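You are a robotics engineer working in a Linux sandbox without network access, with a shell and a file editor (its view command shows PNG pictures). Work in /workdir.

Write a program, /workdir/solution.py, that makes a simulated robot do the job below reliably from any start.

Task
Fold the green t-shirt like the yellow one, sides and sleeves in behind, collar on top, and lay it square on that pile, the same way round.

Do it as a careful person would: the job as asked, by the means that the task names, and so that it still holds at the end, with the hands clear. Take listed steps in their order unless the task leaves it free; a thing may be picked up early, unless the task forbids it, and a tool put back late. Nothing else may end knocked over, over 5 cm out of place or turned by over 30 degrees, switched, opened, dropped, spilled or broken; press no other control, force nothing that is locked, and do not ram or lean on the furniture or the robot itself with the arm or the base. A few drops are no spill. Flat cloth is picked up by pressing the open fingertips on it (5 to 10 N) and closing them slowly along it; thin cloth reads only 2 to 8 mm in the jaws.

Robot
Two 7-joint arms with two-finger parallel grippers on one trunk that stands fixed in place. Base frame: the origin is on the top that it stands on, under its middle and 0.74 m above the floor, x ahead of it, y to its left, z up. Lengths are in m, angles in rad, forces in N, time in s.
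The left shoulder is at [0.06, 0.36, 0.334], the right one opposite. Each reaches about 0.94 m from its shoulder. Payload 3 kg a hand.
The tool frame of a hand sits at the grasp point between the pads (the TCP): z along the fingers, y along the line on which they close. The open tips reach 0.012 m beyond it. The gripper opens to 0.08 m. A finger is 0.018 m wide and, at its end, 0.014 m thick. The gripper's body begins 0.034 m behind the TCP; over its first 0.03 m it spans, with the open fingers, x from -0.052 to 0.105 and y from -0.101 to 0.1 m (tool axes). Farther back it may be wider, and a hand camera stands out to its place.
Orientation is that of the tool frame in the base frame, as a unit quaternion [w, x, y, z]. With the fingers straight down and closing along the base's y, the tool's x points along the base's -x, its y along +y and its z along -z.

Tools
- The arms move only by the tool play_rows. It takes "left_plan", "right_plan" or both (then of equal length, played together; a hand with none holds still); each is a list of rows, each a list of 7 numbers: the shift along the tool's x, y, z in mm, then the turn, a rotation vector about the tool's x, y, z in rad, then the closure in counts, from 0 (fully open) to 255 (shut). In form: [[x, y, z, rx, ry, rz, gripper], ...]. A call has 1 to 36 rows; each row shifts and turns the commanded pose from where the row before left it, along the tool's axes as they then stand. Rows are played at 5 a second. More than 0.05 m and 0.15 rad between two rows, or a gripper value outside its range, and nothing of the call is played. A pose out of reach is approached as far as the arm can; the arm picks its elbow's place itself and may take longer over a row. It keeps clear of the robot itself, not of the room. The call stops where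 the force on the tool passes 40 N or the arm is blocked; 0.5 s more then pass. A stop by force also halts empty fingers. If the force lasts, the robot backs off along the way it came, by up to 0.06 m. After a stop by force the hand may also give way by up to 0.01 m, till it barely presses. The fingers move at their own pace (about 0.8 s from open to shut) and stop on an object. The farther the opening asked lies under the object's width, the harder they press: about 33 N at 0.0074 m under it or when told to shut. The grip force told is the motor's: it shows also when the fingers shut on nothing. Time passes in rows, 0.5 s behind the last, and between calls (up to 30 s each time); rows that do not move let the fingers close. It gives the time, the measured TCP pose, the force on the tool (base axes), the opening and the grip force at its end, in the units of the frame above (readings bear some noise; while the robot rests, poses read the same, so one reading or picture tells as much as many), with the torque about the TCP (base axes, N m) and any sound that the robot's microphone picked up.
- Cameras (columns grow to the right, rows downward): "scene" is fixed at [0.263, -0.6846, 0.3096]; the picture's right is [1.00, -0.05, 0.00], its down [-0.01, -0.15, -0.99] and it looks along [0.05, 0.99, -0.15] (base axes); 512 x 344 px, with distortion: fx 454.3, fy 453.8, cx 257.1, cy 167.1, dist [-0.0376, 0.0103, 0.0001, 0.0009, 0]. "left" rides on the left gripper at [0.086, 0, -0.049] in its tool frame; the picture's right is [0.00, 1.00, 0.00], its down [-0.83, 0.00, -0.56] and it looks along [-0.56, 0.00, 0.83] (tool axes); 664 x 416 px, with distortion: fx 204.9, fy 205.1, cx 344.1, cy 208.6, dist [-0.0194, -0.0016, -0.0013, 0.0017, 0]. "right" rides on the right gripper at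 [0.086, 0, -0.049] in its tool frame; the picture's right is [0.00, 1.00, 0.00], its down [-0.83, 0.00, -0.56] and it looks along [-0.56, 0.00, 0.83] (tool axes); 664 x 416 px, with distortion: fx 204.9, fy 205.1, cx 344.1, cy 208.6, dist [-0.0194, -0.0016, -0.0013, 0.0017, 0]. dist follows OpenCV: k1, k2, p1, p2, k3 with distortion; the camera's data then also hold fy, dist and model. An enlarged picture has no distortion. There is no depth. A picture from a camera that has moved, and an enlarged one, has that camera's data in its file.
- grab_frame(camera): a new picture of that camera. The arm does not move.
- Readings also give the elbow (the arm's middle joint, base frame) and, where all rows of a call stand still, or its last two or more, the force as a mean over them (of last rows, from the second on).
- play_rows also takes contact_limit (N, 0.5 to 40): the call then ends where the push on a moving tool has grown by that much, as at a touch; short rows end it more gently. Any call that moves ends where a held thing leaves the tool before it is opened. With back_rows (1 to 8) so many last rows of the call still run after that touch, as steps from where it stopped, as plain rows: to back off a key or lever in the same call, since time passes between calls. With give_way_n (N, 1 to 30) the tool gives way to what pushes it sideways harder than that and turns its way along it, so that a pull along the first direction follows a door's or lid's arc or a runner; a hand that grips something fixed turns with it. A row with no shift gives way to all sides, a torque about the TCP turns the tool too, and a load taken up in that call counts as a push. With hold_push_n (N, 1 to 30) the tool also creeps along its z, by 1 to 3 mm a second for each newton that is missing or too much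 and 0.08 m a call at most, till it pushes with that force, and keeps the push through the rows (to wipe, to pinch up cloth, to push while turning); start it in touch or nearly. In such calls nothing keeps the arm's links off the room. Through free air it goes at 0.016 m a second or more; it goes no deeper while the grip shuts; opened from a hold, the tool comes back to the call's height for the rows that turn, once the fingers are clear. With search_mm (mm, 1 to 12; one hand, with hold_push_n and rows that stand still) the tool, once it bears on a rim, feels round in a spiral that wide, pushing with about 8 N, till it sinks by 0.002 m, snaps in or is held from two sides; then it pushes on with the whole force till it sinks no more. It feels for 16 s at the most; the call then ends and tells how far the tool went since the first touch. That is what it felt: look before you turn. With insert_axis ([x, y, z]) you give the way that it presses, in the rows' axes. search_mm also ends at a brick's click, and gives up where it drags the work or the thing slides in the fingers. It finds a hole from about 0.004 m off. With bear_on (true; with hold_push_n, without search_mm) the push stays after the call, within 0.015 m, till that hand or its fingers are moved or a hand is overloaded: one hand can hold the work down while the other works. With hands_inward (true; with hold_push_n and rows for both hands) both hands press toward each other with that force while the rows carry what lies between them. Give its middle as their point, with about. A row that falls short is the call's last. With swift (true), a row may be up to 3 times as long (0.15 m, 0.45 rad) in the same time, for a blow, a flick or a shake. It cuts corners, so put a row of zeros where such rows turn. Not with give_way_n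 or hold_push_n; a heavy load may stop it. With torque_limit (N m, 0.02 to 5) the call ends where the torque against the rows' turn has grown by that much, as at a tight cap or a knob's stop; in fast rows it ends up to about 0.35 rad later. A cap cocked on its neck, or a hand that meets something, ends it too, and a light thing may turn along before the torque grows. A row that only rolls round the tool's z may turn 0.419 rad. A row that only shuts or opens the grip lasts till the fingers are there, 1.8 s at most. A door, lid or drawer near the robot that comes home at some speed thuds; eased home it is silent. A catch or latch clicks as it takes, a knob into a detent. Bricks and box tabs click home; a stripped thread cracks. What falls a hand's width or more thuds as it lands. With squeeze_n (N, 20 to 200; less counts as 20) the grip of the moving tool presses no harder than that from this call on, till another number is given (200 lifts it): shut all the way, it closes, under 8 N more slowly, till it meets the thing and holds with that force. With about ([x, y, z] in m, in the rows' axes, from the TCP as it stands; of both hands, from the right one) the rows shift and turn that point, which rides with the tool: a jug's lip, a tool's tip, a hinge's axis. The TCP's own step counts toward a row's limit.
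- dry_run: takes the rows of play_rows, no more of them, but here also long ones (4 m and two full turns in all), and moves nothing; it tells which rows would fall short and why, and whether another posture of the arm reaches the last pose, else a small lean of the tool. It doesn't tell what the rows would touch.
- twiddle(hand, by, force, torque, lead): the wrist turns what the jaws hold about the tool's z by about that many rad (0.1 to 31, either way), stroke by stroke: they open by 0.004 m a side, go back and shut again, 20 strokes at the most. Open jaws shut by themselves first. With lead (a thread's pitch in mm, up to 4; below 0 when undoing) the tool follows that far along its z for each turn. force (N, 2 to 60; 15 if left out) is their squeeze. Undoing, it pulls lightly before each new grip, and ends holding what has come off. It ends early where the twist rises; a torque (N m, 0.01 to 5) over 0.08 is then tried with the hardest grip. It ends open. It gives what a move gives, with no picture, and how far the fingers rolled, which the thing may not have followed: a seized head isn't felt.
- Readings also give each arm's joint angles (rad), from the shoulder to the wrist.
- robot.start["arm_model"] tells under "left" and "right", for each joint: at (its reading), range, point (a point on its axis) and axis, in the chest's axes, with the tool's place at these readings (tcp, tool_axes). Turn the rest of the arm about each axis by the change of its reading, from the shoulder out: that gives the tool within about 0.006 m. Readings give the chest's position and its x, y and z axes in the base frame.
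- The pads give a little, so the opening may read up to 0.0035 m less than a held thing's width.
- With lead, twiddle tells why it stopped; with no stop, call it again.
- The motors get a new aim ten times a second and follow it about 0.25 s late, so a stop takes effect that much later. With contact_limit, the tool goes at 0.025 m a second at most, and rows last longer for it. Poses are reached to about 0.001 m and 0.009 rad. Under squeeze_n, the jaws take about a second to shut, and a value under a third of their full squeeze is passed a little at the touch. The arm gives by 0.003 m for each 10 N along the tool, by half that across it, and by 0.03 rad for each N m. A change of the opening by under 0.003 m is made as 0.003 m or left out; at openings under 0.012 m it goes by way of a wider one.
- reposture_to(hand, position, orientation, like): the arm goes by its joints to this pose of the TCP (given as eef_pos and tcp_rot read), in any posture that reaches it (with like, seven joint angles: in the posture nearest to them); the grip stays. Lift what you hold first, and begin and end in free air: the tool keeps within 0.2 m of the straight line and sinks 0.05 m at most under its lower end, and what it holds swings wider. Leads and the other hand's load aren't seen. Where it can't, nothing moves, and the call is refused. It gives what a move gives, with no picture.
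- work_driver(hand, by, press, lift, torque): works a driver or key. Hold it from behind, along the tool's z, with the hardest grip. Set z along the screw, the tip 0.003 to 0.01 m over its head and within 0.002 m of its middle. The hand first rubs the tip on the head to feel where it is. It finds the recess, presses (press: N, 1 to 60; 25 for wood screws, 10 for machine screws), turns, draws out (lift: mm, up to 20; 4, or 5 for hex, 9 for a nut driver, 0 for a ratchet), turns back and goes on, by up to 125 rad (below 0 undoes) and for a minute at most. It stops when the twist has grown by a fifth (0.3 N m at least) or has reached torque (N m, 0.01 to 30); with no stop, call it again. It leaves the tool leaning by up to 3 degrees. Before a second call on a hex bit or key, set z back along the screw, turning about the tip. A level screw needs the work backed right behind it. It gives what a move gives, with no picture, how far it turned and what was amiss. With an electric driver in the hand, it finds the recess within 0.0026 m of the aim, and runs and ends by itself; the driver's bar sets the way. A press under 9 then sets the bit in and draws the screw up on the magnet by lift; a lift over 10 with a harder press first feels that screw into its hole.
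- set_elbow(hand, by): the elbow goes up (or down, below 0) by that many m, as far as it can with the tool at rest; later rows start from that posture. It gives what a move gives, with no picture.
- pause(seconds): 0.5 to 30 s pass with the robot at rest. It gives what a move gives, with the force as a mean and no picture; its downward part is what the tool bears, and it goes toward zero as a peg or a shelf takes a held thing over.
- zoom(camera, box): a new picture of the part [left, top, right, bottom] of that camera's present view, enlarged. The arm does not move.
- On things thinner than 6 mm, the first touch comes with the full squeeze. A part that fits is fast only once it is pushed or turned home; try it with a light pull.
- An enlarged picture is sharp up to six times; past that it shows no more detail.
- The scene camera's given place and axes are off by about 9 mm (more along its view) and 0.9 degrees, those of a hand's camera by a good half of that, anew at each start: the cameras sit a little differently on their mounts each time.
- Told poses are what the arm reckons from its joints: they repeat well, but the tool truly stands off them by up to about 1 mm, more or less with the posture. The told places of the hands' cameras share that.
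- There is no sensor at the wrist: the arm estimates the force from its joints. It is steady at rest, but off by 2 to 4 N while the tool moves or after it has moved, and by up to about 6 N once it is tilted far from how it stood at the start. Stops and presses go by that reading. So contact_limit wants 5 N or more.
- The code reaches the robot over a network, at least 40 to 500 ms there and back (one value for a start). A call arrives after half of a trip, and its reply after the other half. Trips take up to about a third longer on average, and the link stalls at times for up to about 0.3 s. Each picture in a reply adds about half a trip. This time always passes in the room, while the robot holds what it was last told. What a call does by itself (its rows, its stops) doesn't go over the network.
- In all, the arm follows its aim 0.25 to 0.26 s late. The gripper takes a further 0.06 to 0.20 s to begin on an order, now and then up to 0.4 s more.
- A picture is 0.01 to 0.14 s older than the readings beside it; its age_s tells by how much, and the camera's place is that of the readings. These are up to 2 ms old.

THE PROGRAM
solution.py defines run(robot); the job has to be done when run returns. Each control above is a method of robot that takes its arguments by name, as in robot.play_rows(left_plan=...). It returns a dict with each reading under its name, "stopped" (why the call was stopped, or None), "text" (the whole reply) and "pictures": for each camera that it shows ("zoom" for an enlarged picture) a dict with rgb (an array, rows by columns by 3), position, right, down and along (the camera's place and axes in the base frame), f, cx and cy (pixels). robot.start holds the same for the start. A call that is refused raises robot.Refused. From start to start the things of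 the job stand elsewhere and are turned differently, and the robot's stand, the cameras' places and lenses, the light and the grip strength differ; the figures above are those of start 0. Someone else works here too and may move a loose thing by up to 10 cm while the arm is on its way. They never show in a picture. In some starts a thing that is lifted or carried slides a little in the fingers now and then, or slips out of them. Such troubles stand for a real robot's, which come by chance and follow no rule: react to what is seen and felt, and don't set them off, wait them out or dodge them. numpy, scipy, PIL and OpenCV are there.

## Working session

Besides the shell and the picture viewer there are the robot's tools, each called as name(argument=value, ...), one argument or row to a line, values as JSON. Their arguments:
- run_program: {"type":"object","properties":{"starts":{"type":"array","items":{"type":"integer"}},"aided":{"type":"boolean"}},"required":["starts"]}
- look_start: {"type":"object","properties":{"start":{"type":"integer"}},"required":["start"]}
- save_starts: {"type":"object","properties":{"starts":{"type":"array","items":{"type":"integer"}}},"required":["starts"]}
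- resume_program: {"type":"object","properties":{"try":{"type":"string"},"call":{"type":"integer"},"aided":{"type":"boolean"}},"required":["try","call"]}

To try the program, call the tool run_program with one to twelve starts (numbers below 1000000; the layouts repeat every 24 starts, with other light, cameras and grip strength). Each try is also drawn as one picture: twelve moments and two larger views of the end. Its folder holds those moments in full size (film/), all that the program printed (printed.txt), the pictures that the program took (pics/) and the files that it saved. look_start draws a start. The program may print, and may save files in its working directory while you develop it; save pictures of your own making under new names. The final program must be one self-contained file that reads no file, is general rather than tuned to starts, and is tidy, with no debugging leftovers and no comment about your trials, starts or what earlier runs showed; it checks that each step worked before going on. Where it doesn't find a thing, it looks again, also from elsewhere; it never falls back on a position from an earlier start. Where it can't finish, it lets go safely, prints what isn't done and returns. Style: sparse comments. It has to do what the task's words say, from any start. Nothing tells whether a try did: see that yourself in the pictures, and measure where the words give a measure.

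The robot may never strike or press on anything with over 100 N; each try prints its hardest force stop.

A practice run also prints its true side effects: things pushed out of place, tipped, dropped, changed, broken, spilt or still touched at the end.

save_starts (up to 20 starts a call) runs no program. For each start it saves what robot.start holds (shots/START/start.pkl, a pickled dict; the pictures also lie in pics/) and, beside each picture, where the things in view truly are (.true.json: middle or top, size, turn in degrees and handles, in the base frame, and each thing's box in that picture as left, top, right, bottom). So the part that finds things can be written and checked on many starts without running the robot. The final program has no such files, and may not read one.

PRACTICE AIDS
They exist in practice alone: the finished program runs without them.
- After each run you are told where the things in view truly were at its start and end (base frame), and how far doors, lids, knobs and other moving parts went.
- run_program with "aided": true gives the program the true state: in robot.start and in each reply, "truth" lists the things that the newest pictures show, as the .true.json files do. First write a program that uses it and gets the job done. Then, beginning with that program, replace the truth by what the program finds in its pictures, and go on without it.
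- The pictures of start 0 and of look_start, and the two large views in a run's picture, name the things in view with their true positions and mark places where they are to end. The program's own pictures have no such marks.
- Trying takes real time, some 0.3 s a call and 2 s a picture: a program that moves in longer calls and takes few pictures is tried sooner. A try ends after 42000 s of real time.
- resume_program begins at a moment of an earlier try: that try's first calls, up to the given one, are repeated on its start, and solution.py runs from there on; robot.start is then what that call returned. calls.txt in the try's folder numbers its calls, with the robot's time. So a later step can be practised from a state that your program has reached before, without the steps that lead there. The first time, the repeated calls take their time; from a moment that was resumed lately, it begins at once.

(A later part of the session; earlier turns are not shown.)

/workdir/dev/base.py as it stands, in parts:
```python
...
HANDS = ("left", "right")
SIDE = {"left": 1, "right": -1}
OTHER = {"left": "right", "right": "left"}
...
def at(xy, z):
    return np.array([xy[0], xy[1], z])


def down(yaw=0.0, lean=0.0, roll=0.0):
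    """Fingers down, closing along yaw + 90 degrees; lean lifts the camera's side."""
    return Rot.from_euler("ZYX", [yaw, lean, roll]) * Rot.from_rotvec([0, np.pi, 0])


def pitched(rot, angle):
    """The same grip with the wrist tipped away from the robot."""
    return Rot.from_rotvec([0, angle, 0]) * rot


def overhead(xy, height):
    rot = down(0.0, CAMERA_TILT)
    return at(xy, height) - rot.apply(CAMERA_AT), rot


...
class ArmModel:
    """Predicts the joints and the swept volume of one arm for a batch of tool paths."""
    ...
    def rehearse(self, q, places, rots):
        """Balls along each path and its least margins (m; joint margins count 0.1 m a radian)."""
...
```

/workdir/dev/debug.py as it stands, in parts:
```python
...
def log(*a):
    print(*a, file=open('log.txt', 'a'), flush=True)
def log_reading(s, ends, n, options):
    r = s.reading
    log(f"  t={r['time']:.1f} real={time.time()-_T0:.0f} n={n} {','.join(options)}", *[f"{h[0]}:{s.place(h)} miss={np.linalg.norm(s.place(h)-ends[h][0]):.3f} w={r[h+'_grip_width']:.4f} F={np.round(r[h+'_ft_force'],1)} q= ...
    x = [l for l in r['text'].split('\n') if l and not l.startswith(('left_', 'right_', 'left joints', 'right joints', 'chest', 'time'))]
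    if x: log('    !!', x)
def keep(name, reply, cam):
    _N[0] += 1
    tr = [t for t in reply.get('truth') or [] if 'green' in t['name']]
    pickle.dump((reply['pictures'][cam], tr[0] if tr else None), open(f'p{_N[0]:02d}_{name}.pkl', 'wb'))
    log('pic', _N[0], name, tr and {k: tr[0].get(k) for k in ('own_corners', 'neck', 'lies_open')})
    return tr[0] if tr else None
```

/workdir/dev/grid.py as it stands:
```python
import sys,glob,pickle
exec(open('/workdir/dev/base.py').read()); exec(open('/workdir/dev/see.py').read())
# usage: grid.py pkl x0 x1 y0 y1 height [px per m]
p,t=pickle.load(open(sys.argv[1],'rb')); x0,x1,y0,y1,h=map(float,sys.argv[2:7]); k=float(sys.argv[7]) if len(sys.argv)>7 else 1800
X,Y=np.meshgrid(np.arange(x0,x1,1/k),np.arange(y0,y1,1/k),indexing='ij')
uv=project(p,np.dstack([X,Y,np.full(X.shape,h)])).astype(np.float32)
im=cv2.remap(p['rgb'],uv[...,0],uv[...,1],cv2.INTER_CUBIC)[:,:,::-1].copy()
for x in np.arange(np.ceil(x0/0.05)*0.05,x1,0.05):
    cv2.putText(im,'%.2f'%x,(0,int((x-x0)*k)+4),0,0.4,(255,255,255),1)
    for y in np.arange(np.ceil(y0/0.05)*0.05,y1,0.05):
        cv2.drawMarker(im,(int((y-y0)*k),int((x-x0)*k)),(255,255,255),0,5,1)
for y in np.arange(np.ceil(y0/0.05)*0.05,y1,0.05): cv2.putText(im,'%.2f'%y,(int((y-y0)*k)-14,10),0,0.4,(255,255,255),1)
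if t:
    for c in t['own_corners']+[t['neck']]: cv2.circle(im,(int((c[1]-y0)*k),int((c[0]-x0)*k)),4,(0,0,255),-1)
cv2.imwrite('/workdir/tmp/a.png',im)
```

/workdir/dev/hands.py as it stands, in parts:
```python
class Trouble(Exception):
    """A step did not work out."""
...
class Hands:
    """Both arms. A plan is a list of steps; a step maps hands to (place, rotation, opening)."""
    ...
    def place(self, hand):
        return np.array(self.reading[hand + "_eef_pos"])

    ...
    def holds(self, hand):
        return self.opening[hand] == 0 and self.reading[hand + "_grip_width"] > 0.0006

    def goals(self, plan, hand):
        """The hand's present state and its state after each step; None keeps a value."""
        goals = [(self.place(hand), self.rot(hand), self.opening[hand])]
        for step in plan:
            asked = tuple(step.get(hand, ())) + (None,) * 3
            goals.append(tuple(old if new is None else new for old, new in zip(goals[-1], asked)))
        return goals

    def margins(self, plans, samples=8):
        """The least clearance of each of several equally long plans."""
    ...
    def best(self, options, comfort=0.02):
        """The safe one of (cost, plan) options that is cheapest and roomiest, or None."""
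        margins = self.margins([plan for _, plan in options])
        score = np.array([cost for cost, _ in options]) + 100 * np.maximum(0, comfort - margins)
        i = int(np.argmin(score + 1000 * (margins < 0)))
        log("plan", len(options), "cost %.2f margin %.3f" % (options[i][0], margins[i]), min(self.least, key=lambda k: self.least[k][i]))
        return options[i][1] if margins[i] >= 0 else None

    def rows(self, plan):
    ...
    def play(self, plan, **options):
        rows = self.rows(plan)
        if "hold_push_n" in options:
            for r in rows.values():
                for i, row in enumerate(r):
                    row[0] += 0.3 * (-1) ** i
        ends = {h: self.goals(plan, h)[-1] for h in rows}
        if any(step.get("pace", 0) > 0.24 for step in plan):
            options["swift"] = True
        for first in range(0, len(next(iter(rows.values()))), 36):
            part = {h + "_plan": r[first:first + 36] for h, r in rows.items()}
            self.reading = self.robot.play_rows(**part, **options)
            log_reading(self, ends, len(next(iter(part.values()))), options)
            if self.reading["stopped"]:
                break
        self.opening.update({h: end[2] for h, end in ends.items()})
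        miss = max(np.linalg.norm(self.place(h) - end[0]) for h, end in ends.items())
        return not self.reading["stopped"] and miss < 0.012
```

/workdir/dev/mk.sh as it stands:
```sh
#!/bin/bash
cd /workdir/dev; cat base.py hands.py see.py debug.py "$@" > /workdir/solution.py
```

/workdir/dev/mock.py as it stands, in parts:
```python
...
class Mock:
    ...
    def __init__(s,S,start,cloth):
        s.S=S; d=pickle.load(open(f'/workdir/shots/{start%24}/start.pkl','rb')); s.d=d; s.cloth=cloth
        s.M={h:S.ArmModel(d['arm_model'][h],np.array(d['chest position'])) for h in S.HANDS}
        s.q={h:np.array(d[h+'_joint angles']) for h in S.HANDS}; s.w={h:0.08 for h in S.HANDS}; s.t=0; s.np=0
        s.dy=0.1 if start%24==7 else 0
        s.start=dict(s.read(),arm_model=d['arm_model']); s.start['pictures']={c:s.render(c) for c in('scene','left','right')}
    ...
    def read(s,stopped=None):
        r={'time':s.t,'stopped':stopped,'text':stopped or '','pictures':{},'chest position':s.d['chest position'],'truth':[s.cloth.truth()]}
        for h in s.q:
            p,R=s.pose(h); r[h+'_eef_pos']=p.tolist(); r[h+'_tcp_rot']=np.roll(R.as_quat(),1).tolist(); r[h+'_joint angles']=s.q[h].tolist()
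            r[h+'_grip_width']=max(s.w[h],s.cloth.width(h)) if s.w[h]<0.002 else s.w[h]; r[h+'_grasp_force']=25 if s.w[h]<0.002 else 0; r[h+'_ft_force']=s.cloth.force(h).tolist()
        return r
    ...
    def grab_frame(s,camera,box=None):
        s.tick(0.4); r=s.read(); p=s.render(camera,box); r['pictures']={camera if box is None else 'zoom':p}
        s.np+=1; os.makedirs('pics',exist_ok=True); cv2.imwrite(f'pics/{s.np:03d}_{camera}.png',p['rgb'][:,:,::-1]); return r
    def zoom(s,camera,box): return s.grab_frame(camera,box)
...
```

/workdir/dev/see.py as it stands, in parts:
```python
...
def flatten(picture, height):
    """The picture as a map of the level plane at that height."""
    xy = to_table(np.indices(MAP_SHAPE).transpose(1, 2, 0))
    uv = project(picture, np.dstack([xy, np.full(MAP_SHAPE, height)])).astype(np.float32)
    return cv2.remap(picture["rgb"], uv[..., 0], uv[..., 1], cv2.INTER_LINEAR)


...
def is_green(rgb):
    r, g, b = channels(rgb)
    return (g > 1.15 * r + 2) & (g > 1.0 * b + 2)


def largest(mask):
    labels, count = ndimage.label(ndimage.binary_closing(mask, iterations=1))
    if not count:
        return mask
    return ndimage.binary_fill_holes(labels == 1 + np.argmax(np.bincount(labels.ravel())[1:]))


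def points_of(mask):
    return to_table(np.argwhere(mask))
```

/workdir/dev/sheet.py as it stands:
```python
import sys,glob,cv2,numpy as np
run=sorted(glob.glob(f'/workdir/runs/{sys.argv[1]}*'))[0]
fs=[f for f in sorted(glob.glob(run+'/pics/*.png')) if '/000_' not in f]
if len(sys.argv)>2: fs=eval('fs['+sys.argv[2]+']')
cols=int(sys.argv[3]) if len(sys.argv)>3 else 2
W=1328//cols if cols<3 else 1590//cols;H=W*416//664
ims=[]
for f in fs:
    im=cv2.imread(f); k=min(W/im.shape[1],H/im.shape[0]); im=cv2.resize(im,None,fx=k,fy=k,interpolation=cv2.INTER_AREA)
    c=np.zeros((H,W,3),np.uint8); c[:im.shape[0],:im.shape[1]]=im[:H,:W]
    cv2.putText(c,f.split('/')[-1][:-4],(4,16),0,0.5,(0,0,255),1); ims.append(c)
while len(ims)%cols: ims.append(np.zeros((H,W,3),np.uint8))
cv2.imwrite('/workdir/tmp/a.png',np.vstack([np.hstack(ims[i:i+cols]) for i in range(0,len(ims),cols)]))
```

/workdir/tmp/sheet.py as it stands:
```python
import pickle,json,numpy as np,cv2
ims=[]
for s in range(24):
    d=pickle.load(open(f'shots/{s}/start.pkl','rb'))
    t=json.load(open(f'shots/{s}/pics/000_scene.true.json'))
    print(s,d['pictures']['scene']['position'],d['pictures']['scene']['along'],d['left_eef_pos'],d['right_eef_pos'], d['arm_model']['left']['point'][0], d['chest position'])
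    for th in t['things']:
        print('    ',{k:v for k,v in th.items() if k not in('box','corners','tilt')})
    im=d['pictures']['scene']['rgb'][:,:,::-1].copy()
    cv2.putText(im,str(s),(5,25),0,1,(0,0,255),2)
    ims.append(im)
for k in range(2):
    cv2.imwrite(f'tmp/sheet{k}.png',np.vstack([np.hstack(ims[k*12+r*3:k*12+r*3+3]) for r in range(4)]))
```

View /workdir/tmp/a.png

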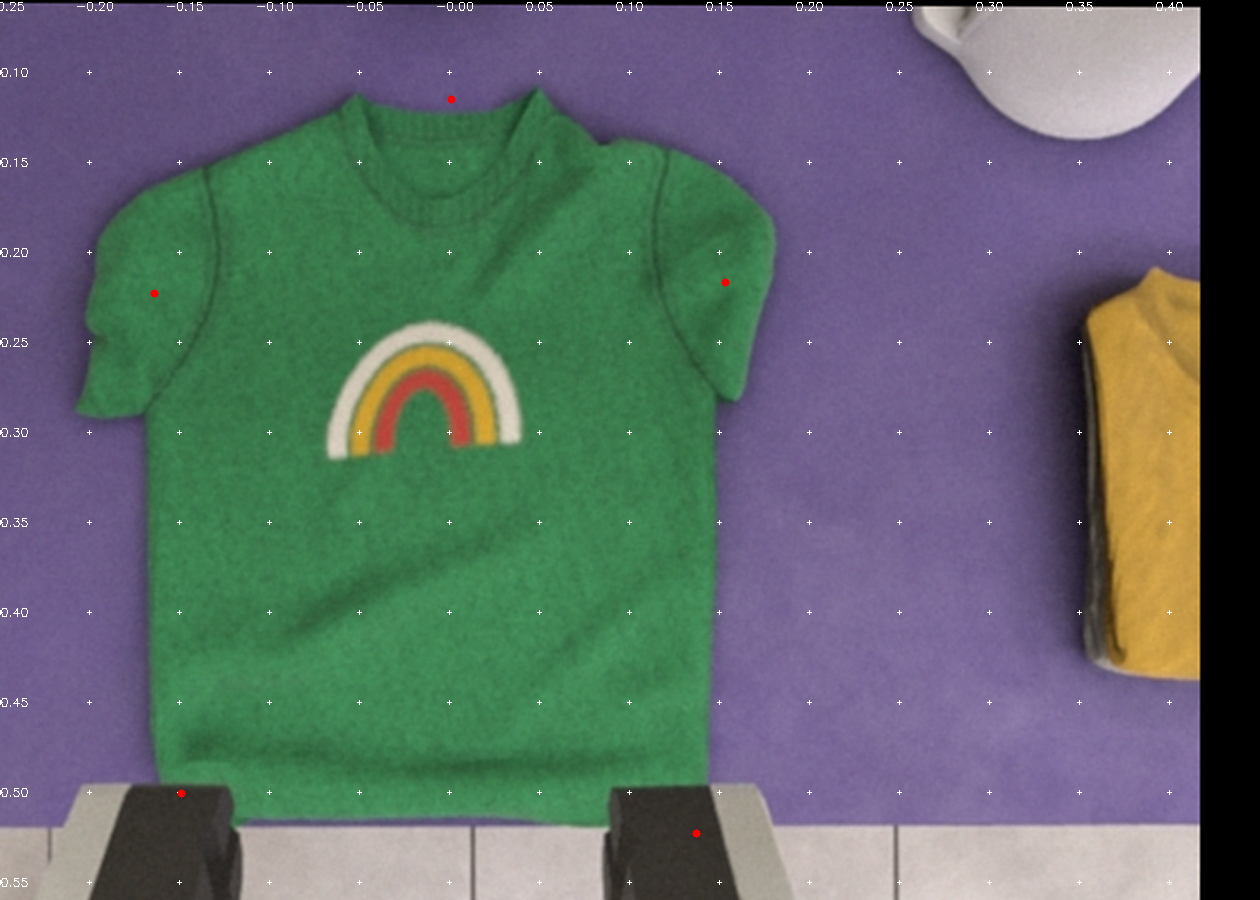

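```bash
cd /workdir; python3 - <<'EOF'
import json,glob,numpy as np
for s in range(24):
    T={}
    for f in glob.glob(f'shots/{s}/pics/*.true.json'):
        for t in json.load(open(f))['things']: T[t['name']]=t
    y=T.get('folded yellow t-shirt'); c=T.get('folded cream t-shirt'); g=T['green t-shirt']
    print(s,y and (y['centre'],y['size'],y['yaw']),c and (c['centre'],c['yaw']),g['centre'],[k for k in T if 'shirt' not in k])
EOF
cat > tmp/r1.py <<'EOF'
import sys,pickle
exec(open('/workdir/dev/base.py').read())
np.set_printoptions(precision=2,suppress=True,linewidth=200)
d=pickle.load(open('/workdir/shots/0/start.pkl','rb'))
M=ArmModel(d['arm_model']['left'],np.array(d['chest position']))
q0=np.array(d['left_joint angles'])
def path(goals,n=10):
    P=[];R=[]
    for a,b in zip(goals,goals[1:]):
        f=np.arange(1,n+1)[:,None]/n
        P.append(a[0]+(b[0]-a[0])*f); R.append((a[1]*Rot.from_rotvec((a[1].inv()*b[1]).as_rotvec()*f)).as_matrix())
    return np.concatenate(P)[None],np.concatenate(R)[None]
print(M.low,M.high)
for py in (0.348,0.435,0.535):
  for x0 in (0.19,0.21):
    for pitch in (0.6,0.8,1.0,1.2,1.4):
        R=down(-np.pi/2)
        g=[(np.array(d['left_eef_pos']),down()),(np.array([0.34,0.03,0.02]),down()),(np.array([0.34,0.03,0.3]),down()),(np.array([0.38,py,0.33]),pitched(R,0.4)),(np.array([x0,py,0.30]),pitched(R,pitch)),(np.array([x0,py,0.265]),pitched(R,pitch)),(np.array([0.43,py,0.07]),pitched(R,0.4))]
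        p,b,m=M.rehearse(q0,*path(g))
        print(py,x0,pitch,{k:round(float(v.min()),3) for k,v in m.items()},p[0,39])
EOF
python3 tmp/r1.py
```

```text
0 ([0.319, 0.435, 0.031], [0.189, 0.229, 0.021], 91.0) ([0.32, 0.443, 0.01], 89.0) [0.217, 0.018, 0.022] []
1 ([0.319, 0.435, 0.031], [0.189, 0.229, 0.021], 91.0) ([0.32, 0.443, 0.01], 89.0) [0.287, 0.081, 0.022] []
2 ([0.319, 0.435, 0.031], [0.189, 0.229, 0.021], 91.0) ([0.32, 0.443, 0.01], 89.0) [0.321, 0.067, 0.022] []
3 ([0.319, 0.435, 0.031], [0.189, 0.229, 0.021], 91.0) ([0.32, 0.443, 0.01], 89.0) [0.267, -0.006, 0.022] []
4 ([0.319, 0.435, 0.031], [0.189, 0.229, 0.021], 91.0) ([0.32, 0.443, 0.01], 89.0) [0.274, 0.058, 0.022] []
5 ([0.319, 0.435, 0.031], [0.189, 0.229, 0.021], 91.0) ([0.32, 0.443, 0.01], 89.0) [0.297, 0.069, 0.022] []
6 ([0.319, 0.435, 0.031], [0.189, 0.229, 0.021], 91.0) ([0.32, 0.443, 0.01], 89.0) [0.277, 0.017, 0.022] []
7 ([0.319, 0.535, 0.031], [0.189, 0.229, 0.021], 91.0) ([0.319, 0.544, 0.01], 89.0) [0.251, 0.119, 0.022] []
8 ([0.319, 0.435, 0.031], [0.189, 0.229, 0.021], 91.0) ([0.32, 0.443, 0.01], 89.0) [0.313, 0.056, 0.022] []
9 None None [0.22, -0.069, 0.022] []
10 ([0.319, 0.435, 0.031], [0.189, 0.229, 0.021], 91.0) ([0.32, 0.443, 0.01], 89.0) [0.273, 0.108, 0.022] []
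11 None None [0.323, -0.104, 0.022] []
12 ([0.319, 0.435, 0.031], [0.189, 0.229, 0.021], 91.0) ([0.32, 0.443, 0.01], 89.0) [0.288, 0.069, 0.022] []
13 None None [0.276, -0.068, 0.022] []
14 ([0.319, 0.435, 0.031], [0.189, 0.229, 0.021], 91.0) ([0.32, 0.443, 0.01], 89.0) [0.294, 0.079, 0.022] []
15 ([0.319, 0.435, 0.031], [0.189, 0.229, 0.021], 91.0) ([0.32, 0.443, 0.01], 89.0) [0.253, 0.066, 0.022] []
16 ([0.319, 0.435, 0.031], [0.189, 0.229, 0.021], 91.0) ([0.32, 0.443, 0.01], 89.0) [0.217, 0.079, 0.022] []
17 None None [0.254, -0.037, 0.022] []
18 ([0.319, 0.435, 0.031], [0.189, 0.229, 0.021], 91.0) ([0.32, 0.443, 0.01], 89.0) [0.27, -0.004, 0.022] []
19 ([0.319, 0.435, 0.031], [0.189, 0.229, 0.021], 91.0) ([0.32, 0.443, 0.01], 89.0) [0.198, 0.065, 0.022] []
20 ([0.319, 0.435, 0.031], [0.189, 0.229, 0.021], 91.0) ([0.32, 0.443, 0.01], 89.0) [0.28, 0.074, 0.022] []
21 None None [0.26, -0.08, 0.022] []
22 ([0.319, 0.435, 0.031], [0.189, 0.229, 0.021], 91.0) ([0.32, 0.443, 0.01], 89.0) [0.281, 0.091, 0.022] []
23 ([0.319, 0.435, 0.031], [0.189, 0.229, 0.021], 91.0) ([0.32, 0.443, 0.01], 89.0) [0.231, 0.056, 0.022] []
[-2.86 -1.73 -2.86  0.1  -2.86 -0.58 -3.65] [2.86 1.73 2.86 3.04 2.86 3.12 2.08]
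0.348 0.19 0.6 {'reach': 0.05, 'joints': 0.003, 'wall': -0.001, 'mast': 0.152, 'base': -0.0, 'table': 0.107} [ 0.37 -1.01 -0.3   2.9  -0.1   1.81 -1.29]
0.348 0.19 0.8 {'reach': 0.05, 'joints': 0.011, 'wall': 0.052, 'mast': 0.152, 'base': 0.014, 'table': 0.107} [ 0.4  -0.81 -0.35  2.83 -0.07  1.88 -1.31]
0.348 0.19 1.0 {'reach': 0.05, 'joints': 0.018, 'wall': 0.108, 'mast': 0.152, 'base': 0.024, 'table': 0.107} [ 0.43 -0.62 -0.39  2.77 -0.04  1.95 -1.34]
0.348 0.19 1.2 {'reach': 0.05, 'joints': 0.025, 'wall': 0.11, 'mast': 0.152, 'base': 0.027, 'table': 0.107} [ 0.46 -0.44 -0.43  2.72 -0.01  2.02 -1.39]
0.348 0.19 1.4 {'reach': 0.05, 'joints': 0.031, 'wall': 0.11, 'mast': 0.152, 'base': 0.031, 'table': 0.107} [ 0.48 -0.26 -0.46  2.67  0.02  2.1  -1.44]
0.348 0.21 0.6 {'reach': 0.05, 'joints': 0.008, 'wall': 0.022, 'mast': 0.152, 'base': 0.015, 'table': 0.107} [ 0.38 -0.92 -0.32  2.86 -0.11  1.77 -1.3 ]
0.348 0.21 0.8 {'reach': 0.05, 'joints': 0.016, 'wall': 0.075, 'mast': 0.152, 'base': 0.03, 'table': 0.107} [ 0.41 -0.73 -0.36  2.78 -0.07  1.84 -1.32]
0.348 0.21 1.0 {'reach': 0.05, 'joints': 0.024, 'wall': 0.11, 'mast': 0.152, 'base': 0.041, 'table': 0.107} [ 0.44 -0.54 -0.41  2.72 -0.04  1.93 -1.36]
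0.348 0.21 1.2 {'reach': 0.05, 'joints': 0.031, 'wall': 0.11, 'mast': 0.152, 'base': 0.044, 'table': 0.107} [ 0.47 -0.37 -0.44  2.66 -0.01  2.02 -1.41]
0.348 0.21 1.4 {'reach': 0.05, 'joints': 0.036, 'wall': 0.11, 'mast': 0.152, 'base': 0.048, 'table': 0.107} [ 0.49 -0.19 -0.46  2.61  0.02  2.11 -1.47]
0.435 0.19 0.6 {'reach': 0.05, 'joints': 0.007, 'wall': -0.008, 'mast': 0.152, 'base': -0.01, 'table': 0.107} [ 0.2  -1.01 -0.45  2.87 -0.35  1.86 -1.49]
0.435 0.19 0.8 {'reach': 0.05, 'joints': 0.015, 'wall': 0.043, 'mast': 0.152, 'base': 0.006, 'table': 0.107} [ 0.26 -0.81 -0.48  2.8  -0.32  1.92 -1.49]
0.435 0.19 1.0 {'reach': 0.05, 'joints': 0.022, 'wall': 0.096, 'mast': 0.152, 'base': 0.016, 'table': 0.107} [ 0.3  -0.62 -0.52  2.74 -0.29  1.99 -1.51]
0.435 0.19 1.2 {'reach': 0.05, 'joints': 0.028, 'wall': 0.098, 'mast': 0.152, 'base': 0.019, 'table': 0.107} [ 0.35 -0.44 -0.56  2.69 -0.26  2.05 -1.54]
0.435 0.19 1.4 {'reach': 0.05, 'joints': 0.034, 'wall': 0.098, 'mast': 0.152, 'base': 0.023, 'table': 0.107} [ 0.38 -0.25 -0.59  2.64 -0.24  2.12 -1.59]
0.435 0.21 0.6 {'reach': 0.05, 'joints': 0.012, 'wall': 0.014, 'mast': 0.152, 'base': 0.008, 'table': 0.107} [ 0.24 -0.92 -0.46  2.82 -0.34  1.81 -1.49]
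0.435 0.21 0.8 {'reach': 0.05, 'joints': 0.02, 'wall': 0.066, 'mast': 0.152, 'base': 0.024, 'table': 0.107} [ 0.29 -0.73 -0.5   2.75 -0.31  1.89 -1.5 ]
0.435 0.21 1.0 {'reach': 0.05, 'joints': 0.027, 'wall': 0.098, 'mast': 0.152, 'base': 0.034, 'table': 0.107} [ 0.33 -0.55 -0.53  2.69 -0.28  1.96 -1.52]
0.435 0.21 1.2 {'reach': 0.05, 'joints': 0.034, 'wall': 0.098, 'mast': 0.152, 'base': 0.037, 'table': 0.107} [ 0.37 -0.36 -0.57  2.63 -0.25  2.04 -1.56]
0.435 0.21 1.4 {'reach': 0.05, 'joints': 0.035, 'wall': 0.098, 'mast': 0.152, 'base': 0.041, 'table': 0.107} [ 0.4  -0.19 -0.59  2.58 -0.23  2.12 -1.62]
0.535 0.19 0.6 {'reach': 0.049, 'joints': 0.019, 'wall': -0.005, 'mast': 0.152, 'base': 0.049, 'table': 0.107} [ 0.08 -0.89 -0.62  2.76 -0.59  1.81 -1.72]
0.535 0.19 0.8 {'reach': 0.049, 'joints': 0.026, 'wall': 0.045, 'mast': 0.152, 'base': 0.059, 'table': 0.107} [ 0.14 -0.71 -0.64  2.7  -0.57  1.89 -1.71]
0.535 0.19 1.0 {'reach': 0.049, 'joints': 0.031, 'wall': 0.087, 'mast': 0.152, 'base': 0.07, 'table': 0.107} [ 0.21 -0.54 -0.67  2.64 -0.54  1.96 -1.72]
0.535 0.19 1.2 {'reach': 0.049, 'joints': 0.031, 'wall': 0.087, 'mast': 0.152, 'base': 0.073, 'table': 0.107} [ 0.26 -0.35 -0.71  2.59 -0.52  2.03 -1.74]
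0.535 0.19 1.4 {'reach': 0.049, 'joints': 0.031, 'wall': 0.087, 'mast': 0.152, 'base': 0.075, 'table': 0.107} [ 0.3  -0.17 -0.74  2.56 -0.51  2.09 -1.79]
0.535 0.21 0.6 {'reach': 0.049, 'joints': 0.023, 'wall': 0.016, 'mast': 0.152, 'base': 0.061, 'table': 0.107} [ 0.12 -0.82 -0.63  2.72 -0.57  1.78 -1.71]
0.535 0.21 0.8 {'reach': 0.049, 'joints': 0.03, 'wall': 0.068, 'mast': 0.152, 'base': 0.072, 'table': 0.107} [ 0.18 -0.64 -0.65  2.65 -0.54  1.86 -1.71]
0.535 0.21 1.0 {'reach': 0.049, 'joints': 0.031, 'wall': 0.087, 'mast': 0.152, 'base': 0.083, 'table': 0.107} [ 0.24 -0.47 -0.68  2.59 -0.51  1.94 -1.72]
0.535 0.21 1.2 {'reach': 0.049, 'joints': 0.031, 'wall': 0.087, 'mast': 0.152, 'base': 0.086, 'table': 0.107} [ 0.29 -0.29 -0.72  2.54 -0.49  2.01 -1.76]
0.535 0.21 1.4 {'reach': 0.049, 'joints': 0.031, 'wall': 0.087, 'mast': 0.152, 'base': 0.089, 'table': 0.107} [ 0.33 -0.1  -0.74  2.5  -0.48  2.08 -1.82]
```

```bash
cd /workdir; python3 - <<'EOF'
import re
s=open('dev/hands.py').read()
s=s.replace('''        if "hold_push_n" in options:
            for r in rows.values():
                for i, row in enumerate(r):
                    row[0] += 0.3 * (-1) ** i
''','')
open('dev/hands.py','w').write(s)
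s=open('dev/debug.py').read()
s=s.replace("    r = s.reading\n","    r = s.reading\n    pickle.dump({k: v for k, v in r.items() if k != 'pictures'}, open('state.pkl', 'wb'))\n")
open('dev/debug.py','w').write(s)
s=open('dev/mock.py').read()
s=s.replace("        s.dy=0.1 if","        if os.environ.get('STATE'):\n            r=pickle.load(open(os.environ['STATE'],'rb'))\n            for h in S.HANDS:\n                s.q[h]=np.array(r[h+'_joint angles']); s.w[h]=r[h+'_grip_width']\n        s.dy=0.1 if")
open('dev/mock.py','w').write(s)
import pickle
pickle.dump({'left_joint angles':[0.4,0,0.3,1.7,0.4,1.9,0.7],'right_joint angles':[-0.6,-0.3,0.3,2.4,-0.1,1.3,-0.7],'left_grip_width':0.04,'right_grip_width':0.04},open('runs/011_start3/state.pkl','wb'))
EOF
cat > dev/x.py <<'EOF'

FAST = 0.4
def park(hand):
    return np.array([0.44, SIDE[hand] * 0.50, 0.33]), down(-SIDE[hand] * 0.4, 0.3)
def yaw_for(h, closing): return SIDE[h] * ((SIDE[h] * (closing - np.pi / 2) + 2.3) % np.pi - 2.3)
class X:
    def __init__(s, robot): s.robot = robot; s.H = Hands(robot)
    def go(s, plan, **kw):
        if s.H.best([(0, plan)]) is None and s.H.margins([plan])[0] < -0.01: raise Trouble('unsafe')
        return s.H.play(plan, **kw)
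    def peek(s, name='scene'): return keep(name, s.robot.grab_frame(camera='scene'), 'scene')
    def look(s, hand='left', first=(), xy=(0.35, 0.0), height=0.55, box=(190, 100, 498, 293)):
        s.go(list(first) + [{hand: (*overhead(xy, height), 0.08), OTHER[hand]: park(OTHER[hand]), 'pace': FAST}])
        r = s.robot.zoom(camera=hand, box=list(box)); s.truth = keep('top', r, 'zoom')
        s.map = flatten(r['pictures']['zoom'], 0.005); s.mask = largest(is_green(s.map)); s.P = points_of(s.mask)
    def pinch(s, T, opening=0.04, z=0.02, force=8, first=(), also={}, plain=False):
        H = s.H
        s.go(list(first) + [{**{h: (at(xy, z + 0.06), r, opening) for h, (xy, r) in T.items()}, **also, 'pace': FAST}, {h: (at(xy, z),) for h, (xy, r) in T.items()}])
        H.play([{**{h: () for h in T}, 'rows': 4}], hold_push_n=force)
        n = int(round(opening / 0.007))
        if plain:
            H.play([{**{h: (H.place(h) - [0, 0, 0.002], None, 0.0) for h in T}, 'rows': n}, {'rows': 1}])
        else:
            H.play([{**{h: (None, None, 0.0) for h in T}, 'rows': n}, {'rows': 1}], hold_push_n=force)
        return all(H.holds(h) for h in T)
    def grip(s, T, opening=0.04, **kw):
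        if s.pinch(T, opening, plain=True, **kw): return True
        log('plain pinch failed')
        T = {h: v for h, v in T.items() if not s.H.holds(h)}
        kw.pop('first', None); kw.pop('also', None)
        return s.pinch(T, opening, **kw)
    def spread(s, hands, opening=0.04, force=5):
        s.H.play([{**{h: () for h in hands}, 'rows': 3}, {**{h: (None, None, opening) for h in hands}, 'rows': 6}], hold_push_n=force)
        return [{h: (s.H.place(h) + [0, 0, 0.07],) for h in hands}]
    def loose(s, hands, opening=0.02, shift=(0.015, 0, 0.05)):
        return [{**{h: (s.H.place(h) + [0.003, 0, 0], None, opening) for h in hands}, 'rows': 3}, {**{h: (s.H.place(h) + shift,) for h in hands}, 'pace': 0.12}]
EOF
cat > dev/e6.py <<'EOF'

def run(robot):
    x = X(robot); H = x.H
    T = {'right': (np.array([0.162, -0.093]), down(0, 0.35)), 'left': (np.array([0.482, -0.096]), down(-np.pi))}
    first = [{'left': (np.array([0.48, 0.05, 0.25]), down(-np.pi * 0.55)), 'right': (np.array([0.3, -0.22, 0.2]), down(0, 0.35)), 'pace': FAST}]
    if not x.grip(T, first=first): return
    half = 0.162
    def both(xx, z, pitch=0, turn=0.0, y=0.0, **kw):
        R = Rot.from_rotvec([0, 0, turn])
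        return {**{h: (np.array([xx, y, z]) + R.apply([0, SIDE[h] * half, 0]), R * pitched(down(-SIDE[h] * np.pi / 2), pitch)) for h in HANDS}, **kw}
    x.go([{h: (H.place(h) + [0.02, 0.04, 0.1],) for h in HANDS}, both(0.38, 0.3, 0, -1.1, -0.02), both(0.40, 0.36, 0, -0.55), both(0.40, 0.36), {'rows': 3}]); x.peek()
    x.go([both(0.40, 0.32), both(0.25, 0.17, 0.2, pace=0.15)]); x.peek()
    x.go([both(0.42, 0.035, 0.3, pace=0.15), both(0.435, 0.028, 0.3, pace=0.1)]); x.peek()
    x.look(first=x.loose(HANDS))
EOF
dev/mk.sh x.py e6.py; STATE=/workdir/runs/011_start3/state.pkl python3 dev/mock.py static 3; cut -c1-230 runs/m_start3/log.txt
```

```text
plan 1 cost 0.00 margin 0.008 right joints
  t=3.8 real=0 n=15 swift l:[ 0.482 -0.096  0.02 ] miss=0.000 w=0.0398 F=[0. 0. 0.] q=[ 0.5  0.8  0.3  1.9 -0.4  0.6 -2. ] r:[ 0.162 -0.093  0.02 ] miss=0.000 w=0.0398 F=[0. 0. 0.] q=[0.2 0.4 0.8 2.9 0.2 0.2 0.8]
  t=6.4 real=0 n=4 hold_push_n l:[ 0.482 -0.096  0.016] miss=0.004 w=0.0398 F=[0. 0. 0.] q=[ 0.5  0.8  0.3  1.9 -0.4  0.6 -2. ] r:[ 0.161 -0.093  0.016] miss=0.004 w=0.0398 F=[0. 0. 0.] q=[0.2 0.4 0.8 2.9 0.2 0.2 0.8]
  t=8.6 real=1 n=7  l:[ 0.482 -0.096  0.014] miss=0.000 w=0.0040 F=[0. 0. 0.] q=[ 0.5  0.8  0.3  1.9 -0.4  0.6 -2. ] r:[ 0.161 -0.093  0.014] miss=0.000 w=0.0040 F=[0. 0. 0.] q=[0.2 0.4 0.7 2.9 0.2 0.2 0.8]
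plan 1 cost 0.00 margin -0.040 right wallTraceback (most recent call last):
  File "/workdir/dev/mock.py", line 97, in <module>
    m=Mock(S,start,cloth); t=time.time(); S.run(m); print('start',start,'sim %.0f real %.0f'%(m.t,time.time()-t),cloth.report() if hasattr(cloth,'report') else '')
                                          ~~~~~^^^
  File "/workdir/solution.py", line 356, in run
    x.go([{h: (H.place(h) + [0.02, 0.04, 0.1],) for h in HANDS}, both(0.38, 0.3, 0, -1.1, -0.02), both(0.40, 0.36, 0, -0.55), both(0.40, 0.36), {'rows': 3}]); x.peek()
    ~~~~^^^^^^^^^^^^^^^^^^^^^^^^^^^^^^^^^^^^^^^^^^^^^^^^^^^^^^^^^^^^^^^^^^^^^^^^^^^^^^^^^^^^^^^^^^^^^^^^^^^^^^^^^^^^^^^^^^^^^^^^^^^^^^^^^^^^^^^^^^^^^^^^^^^^^
  File "/workdir/solution.py", line 318, in go
    if s.H.best([(0, plan)]) is None and s.H.margins([plan])[0] < -0.01: raise Trouble('unsafe')
                                                                         ^^^^^^^^^^^^^^^^^^^^^^^
sol.Trouble: unsafe
```

```bash
cd /workdir; python3 - <<'EOF'
s=open('dev/e6.py').read()
s=s.replace("[{h: (H.place(h) + [0.02, 0.04, 0.1],) for h in HANDS}, both(0.38, 0.3, 0, -1.1, -0.02), both(0.40, 0.36, 0, -0.55), both(0.40, 0.36), {'rows': 3}]","[{h: (H.place(h) + [0.04, 0.05, 0.1],) for h in HANDS}, both(0.43, 0.3, 0.3, -1.1, 0.02), both(0.42, 0.36, 0.2, -0.55), both(0.40, 0.36, 0.2), {'rows': 3}]").replace("both(0.40, 0.32), both(0.25, 0.17, 0.2","both(0.40, 0.32, 0.2), both(0.25, 0.17, 0.4")
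open('dev/e6.py','w').write(s)
EOF
dev/mk.sh x.py e6.py; STATE=/workdir/runs/011_start3/state.pkl python3 dev/mock.py static 3; cut -c1-230 runs/m_start3/log.txt
```

```text
start 3 sim 24 real 1 
plan 1 cost 0.00 margin 0.008 right joints
  t=3.8 real=0 n=15 swift l:[ 0.482 -0.096  0.02 ] miss=0.000 w=0.0398 F=[0. 0. 0.] q=[ 0.5  0.8  0.3  1.9 -0.4  0.6 -2. ] r:[ 0.162 -0.093  0.02 ] miss=0.000 w=0.0398 F=[0. 0. 0.] q=[0.2 0.4 0.8 2.9 0.2 0.2 0.8]
  t=6.4 real=0 n=4 hold_push_n l:[ 0.482 -0.096  0.016] miss=0.004 w=0.0398 F=[0. 0. 0.] q=[ 0.5  0.8  0.3  1.9 -0.4  0.6 -2. ] r:[ 0.161 -0.093  0.016] miss=0.004 w=0.0398 F=[0. 0. 0.] q=[0.2 0.4 0.8 2.9 0.2 0.2 0.8]
  t=8.6 real=0 n=7  l:[ 0.482 -0.096  0.014] miss=0.000 w=0.0040 F=[0. 0. 0.] q=[ 0.5  0.8  0.3  1.9 -0.4  0.6 -2. ] r:[ 0.161 -0.093  0.014] miss=0.000 w=0.0040 F=[0. 0. 0.] q=[0.2 0.4 0.7 2.9 0.2 0.2 0.8]
plan 1 cost 0.00 margin 0.012 right joints
  t=13.4 real=1 n=20  l:[0.4   0.162 0.36 ] miss=0.000 w=0.0040 F=[0. 0. 0.] q=[ 0.2 -0.4  0.3  2.4  0.2  1.4 -1.2] r:[ 0.4   -0.162  0.36 ] miss=0.000 w=0.0040 F=[0. 0. 0.] q=[ 0.1 -0.4  0.4  2.4  0.2  1.4 -1.2]
pic 1 scene {'own_corners': [[np.float64(0.19), np.float64(0.2), 0], [np.float64(0.49), np.float64(0.2), 0], [np.float64(0.58), np.float64(-0.17), 0], [np.float64(0.1), np.float64(-0.17), 0]], 'neck': [0.34, -0.22, 0], 'lies_open'
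plan 1 cost 0.00 margin 0.013 left joints
  t=16.4 real=1 n=9  l:[0.25  0.162 0.17 ] miss=0.000 w=0.0040 F=[0. 0. 0.] q=[ 0.3 -0.4  0.4  2.9  0.5  1.  -1.2] r:[ 0.25  -0.162  0.17 ] miss=0.000 w=0.0040 F=[0. 0. 0.] q=[ 0.3 -0.4  0.5  2.9  0.5  1.  -1.3]
pic 2 scene {'own_corners': [[np.float64(0.19), np.float64(0.2), 0], [np.float64(0.49), np.float64(0.2), 0], [np.float64(0.58), np.float64(-0.17), 0], [np.float64(0.1), np.float64(-0.17), 0]], 'neck': [0.34, -0.22, 0], 'lies_open'
plan 1 cost 0.00 margin 0.020 left joints
  t=19.4 real=1 n=9  l:[0.435 0.162 0.028] miss=0.000 w=0.0040 F=[0. 0. 0.] q=[ 0.2  0.4  0.2  2.4  0.1  0.6 -1.2] r:[ 0.435 -0.162  0.028] miss=0.000 w=0.0040 F=[0. 0. 0.] q=[ 0.1  0.4  0.3  2.4 -0.   0.6 -1.2]
pic 3 scene {'own_corners': [[np.float64(0.19), np.float64(0.2), 0], [np.float64(0.49), np.float64(0.2), 0], [np.float64(0.58), np.float64(-0.17), 0], [np.float64(0.1), np.float64(-0.17), 0]], 'neck': [0.34, -0.22, 0], 'lies_open'
plan 1 cost 0.00 margin 0.046 right joints
  t=23.2 real=1 n=13 swift l:[0.394 0.    0.461] miss=0.000 w=0.0800 F=[0. 0. 0.] q=[0.4 0.1 0.3 1.6 0.4 1.9 0.7] r:[ 0.44 -0.5   0.33] miss=0.000 w=0.0201 F=[0. 0. 0.] q=[-0.3 -0.3  0.   2.4 -0.2  1.3 -0.6]
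pic 4 top {'own_corners': [[np.float64(0.19), np.float64(0.2), 0], [np.float64(0.49), np.float64(0.2), 0], [np.float64(0.58), np.float64(-0.17), 0], [np.float64(0.1), np.float64(-0.17), 0]], 'neck': [0.34, -0.22, 0], 'lies_open': 
```

resume_program(
  try="011_start3",
  call=38,
  aided=true,
)

```text
start 3: the program ran to its end; ended at 130 s after 11 calls; force stops 1, the hardest at 59 N; side effects: none; picture: runs/012_start3/film.png
truly, at the start (base frame, m): green t-shirt middle [0.267, -0.006, 0.022], its own corners (two of the hem, then the upper outer ends) [[0.321, 0.008, 0.003], [0.262, -0.01, 0.002], [0.247, 0.061, 0.001], [0.289, -0.127, 0.001]], the middle of its top edge [0.216, -0.031, 0.002], 22% lying open; folded yellow t-shirt middle [0.319, 0.435, 0.031], turned 91.0 degrees; folded cream t-shirt middle [0.32, 0.443, 0.01], turned 89.0 degrees
truly, at the end (base frame, m): green t-shirt middle [0.357, -0.01, 0.012], its own corners (two of the hem, then the upper outer ends) [[0.393, 0.194, 0.008], [0.295, 0.205, 0.002], [0.39, -0.094, 0.001], [0.314, -0.121, 0.017]], the middle of its top edge [0.335, -0.203, 0.012], 45% lying open
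```

```bash
cd /workdir; cut -c1-260 runs/012*/log.txt; python3 dev/sheet.py 012 -4: 2
```

```text
plan 1 cost 0.00 margin 0.008 right joints
  t=112.5 real=460 n=15 swift l:[ 0.479 -0.097  0.021] miss=0.003 w=0.0396 F=[-0.7 -0.4  0.1] q=[ 0.5  0.8  0.3  1.9 -0.4  0.6 -2.1] r:[ 0.161 -0.096  0.017] miss=0.004 w=0.0403 F=[ 0.1 -3.4  1.8] q=[0.2 0.4 0.8 2.9 0.2 0.2 0.8]
  t=113.8 real=489 n=4 hold_push_n l:[ 0.48  -0.097  0.016] miss=0.005 w=0.0396 F=[-1.   1.   7.5] q=[ 0.5  0.8  0.3  1.9 -0.4  0.6 -2.1] r:[ 0.161 -0.095  0.017] miss=0.000 w=0.0403 F=[ 0.4 -4.2  3.7] q=[0.2 0.4 0.8 2.9 0.2 0.2 0.8]
  t=116.1 real=530 n=7  l:[ 0.48  -0.099  0.017] miss=0.003 w=0.0126 F=[-0.6  1.   3.4] q=[ 0.5  0.8  0.3  1.9 -0.4  0.6 -2. ] r:[ 0.161 -0.095  0.018] miss=0.003 w=0.0118 F=[ 1.8 -4.1  2.1] q=[0.2 0.4 0.8 2.9 0.2 0.2 0.8]
    !! ['stops so far: 1, the hardest at 59 N', 'stopped in row 4 (right hand): the force on the tool passed its limit at 59 N (the readings are from after the stop); the commanded pose is now the measured one']
plan 1 cost 0.00 margin 0.012 right joints
  t=120.8 real=608 n=20  l:[0.399 0.163 0.358] miss=0.002 w=0.0048 F=[ 1.7  0.4 -1.5] q=[ 0.2 -0.4  0.3  2.4  0.2  1.3 -1.2] r:[ 0.4   -0.162  0.358] miss=0.002 w=0.0041 F=[ 1.7 -2.1 -0.9] q=[ 0.1 -0.4  0.3  2.4  0.2  1.3 -1.2]
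    !! ['stops so far: 1, the hardest at 59 N']
pic 1 scene {'own_corners': [[0.406, 0.19, 0.3], [0.37, 0.213, 0.121], [0.373, -0.101, 0.015], [0.432, -0.118, 0.22]], 'neck': [0.391, -0.197, 0.25], 'lies_open': 0.15}
plan 1 cost 0.00 margin 0.013 left joints
  t=123.4 real=660 n=9  l:[0.251 0.162 0.169] miss=0.001 w=0.0048 F=[1.5 2.  0.4] q=[ 0.3 -0.4  0.4  2.9  0.5  1.  -1.2] r:[ 0.25  -0.162  0.17 ] miss=0.000 w=0.0041 F=[ 0.2 -1.9 -2.1] q=[ 0.3 -0.4  0.4  2.9  0.5  1.  -1.2]
    !! ['stops so far: 1, the hardest at 59 N']
pic 2 scene {'own_corners': [[0.253, 0.188, 0.11], [0.29, 0.207, 0.002], [0.374, -0.095, 0.001], [0.281, -0.122, 0.031]], 'neck': [0.248, -0.204, 0.067], 'lies_open': 0.35}
plan 1 cost 0.00 margin 0.020 left joints
  t=126.0 real=718 n=9  l:[0.434 0.162 0.028] miss=0.001 w=0.0048 F=[-0.7  0.2  0.7] q=[ 0.2  0.4  0.2  2.4  0.1  0.6 -1.2] r:[ 0.435 -0.162  0.027] miss=0.001 w=0.0041 F=[ 0.8 -3.  -0.5] q=[ 0.2  0.4  0.3  2.4  0.   0.6 -1.2]
    !! ['stops so far: 1, the hardest at 59 N']
pic 3 scene {'own_corners': [[0.396, 0.193, 0.01], [0.295, 0.205, 0.002], [0.39, -0.094, 0.001], [0.316, -0.122, 0.019]], 'neck': [0.34, -0.205, 0.014], 'lies_open': 0.44}
plan 1 cost 0.00 margin 0.046 right joints
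  t=129.5 real=750 n=13 swift l:[0.392 0.001 0.461] miss=0.002 w=0.0799 F=[1.2 0.9 0. ] q=[0.4 0.1 0.3 1.7 0.4 1.9 0.7] r:[ 0.439 -0.499  0.331] miss=0.002 w=0.0200 F=[ 0.4 -0.8 -0.3] q=[-0.2 -0.3 -0.   2.4 -0.2  1.3 -0.6]
    !! ['stops so far: 1, the hardest at 59 N']
pic 4 top {'own_corners': [[0.393, 0.194, 0.008], [0.295, 0.205, 0.002], [0.39, -0.094, 0.001], [0.314, -0.121, 0.017]], 'neck': [0.335, -0.203, 0.012], 'lies_open': 0.45}
```

View /workdir/tmp/a.png

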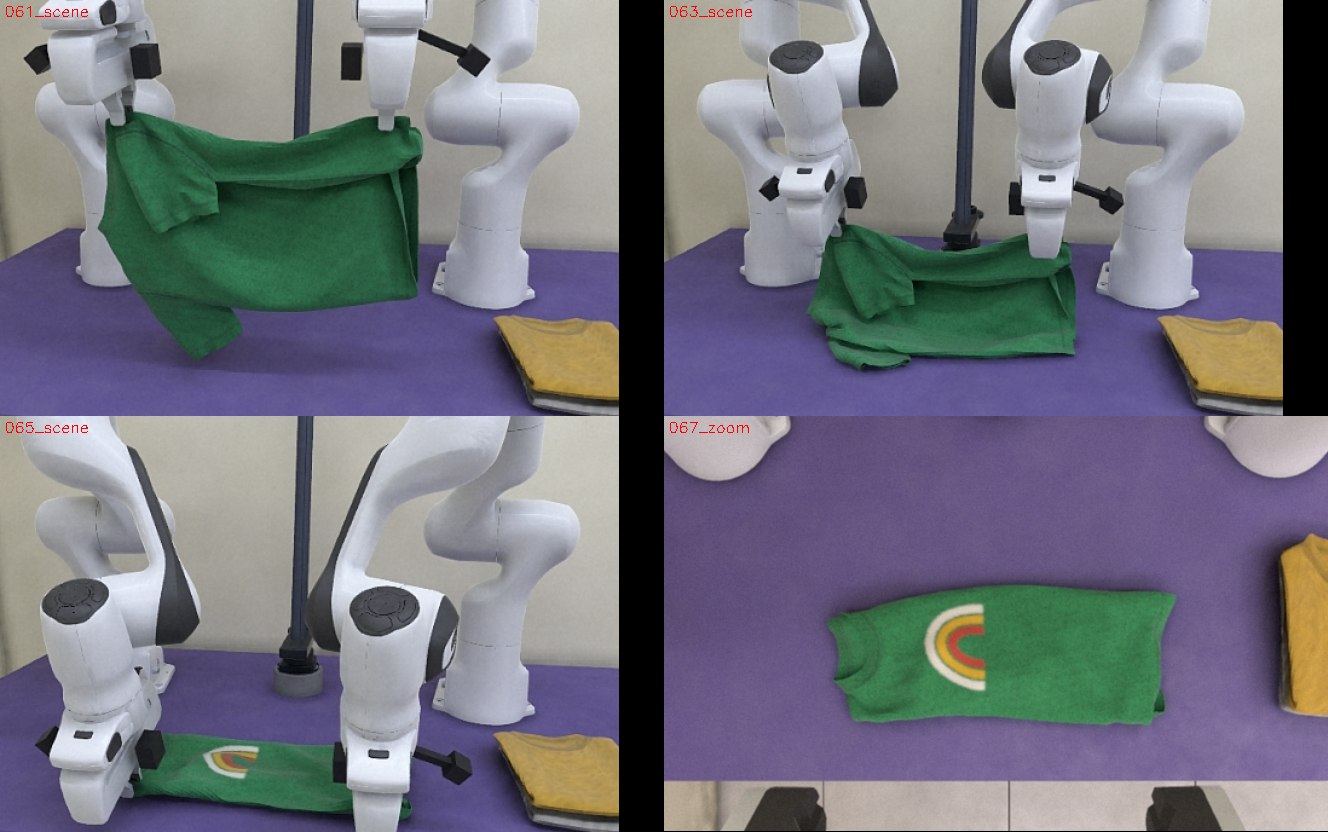

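```bash
cd /workdir; python3 dev/grid.py runs/012_start3/p04_top.pkl 0.2 0.52 -0.27 0.27 0.012 2200
```

```text
(no output)
```

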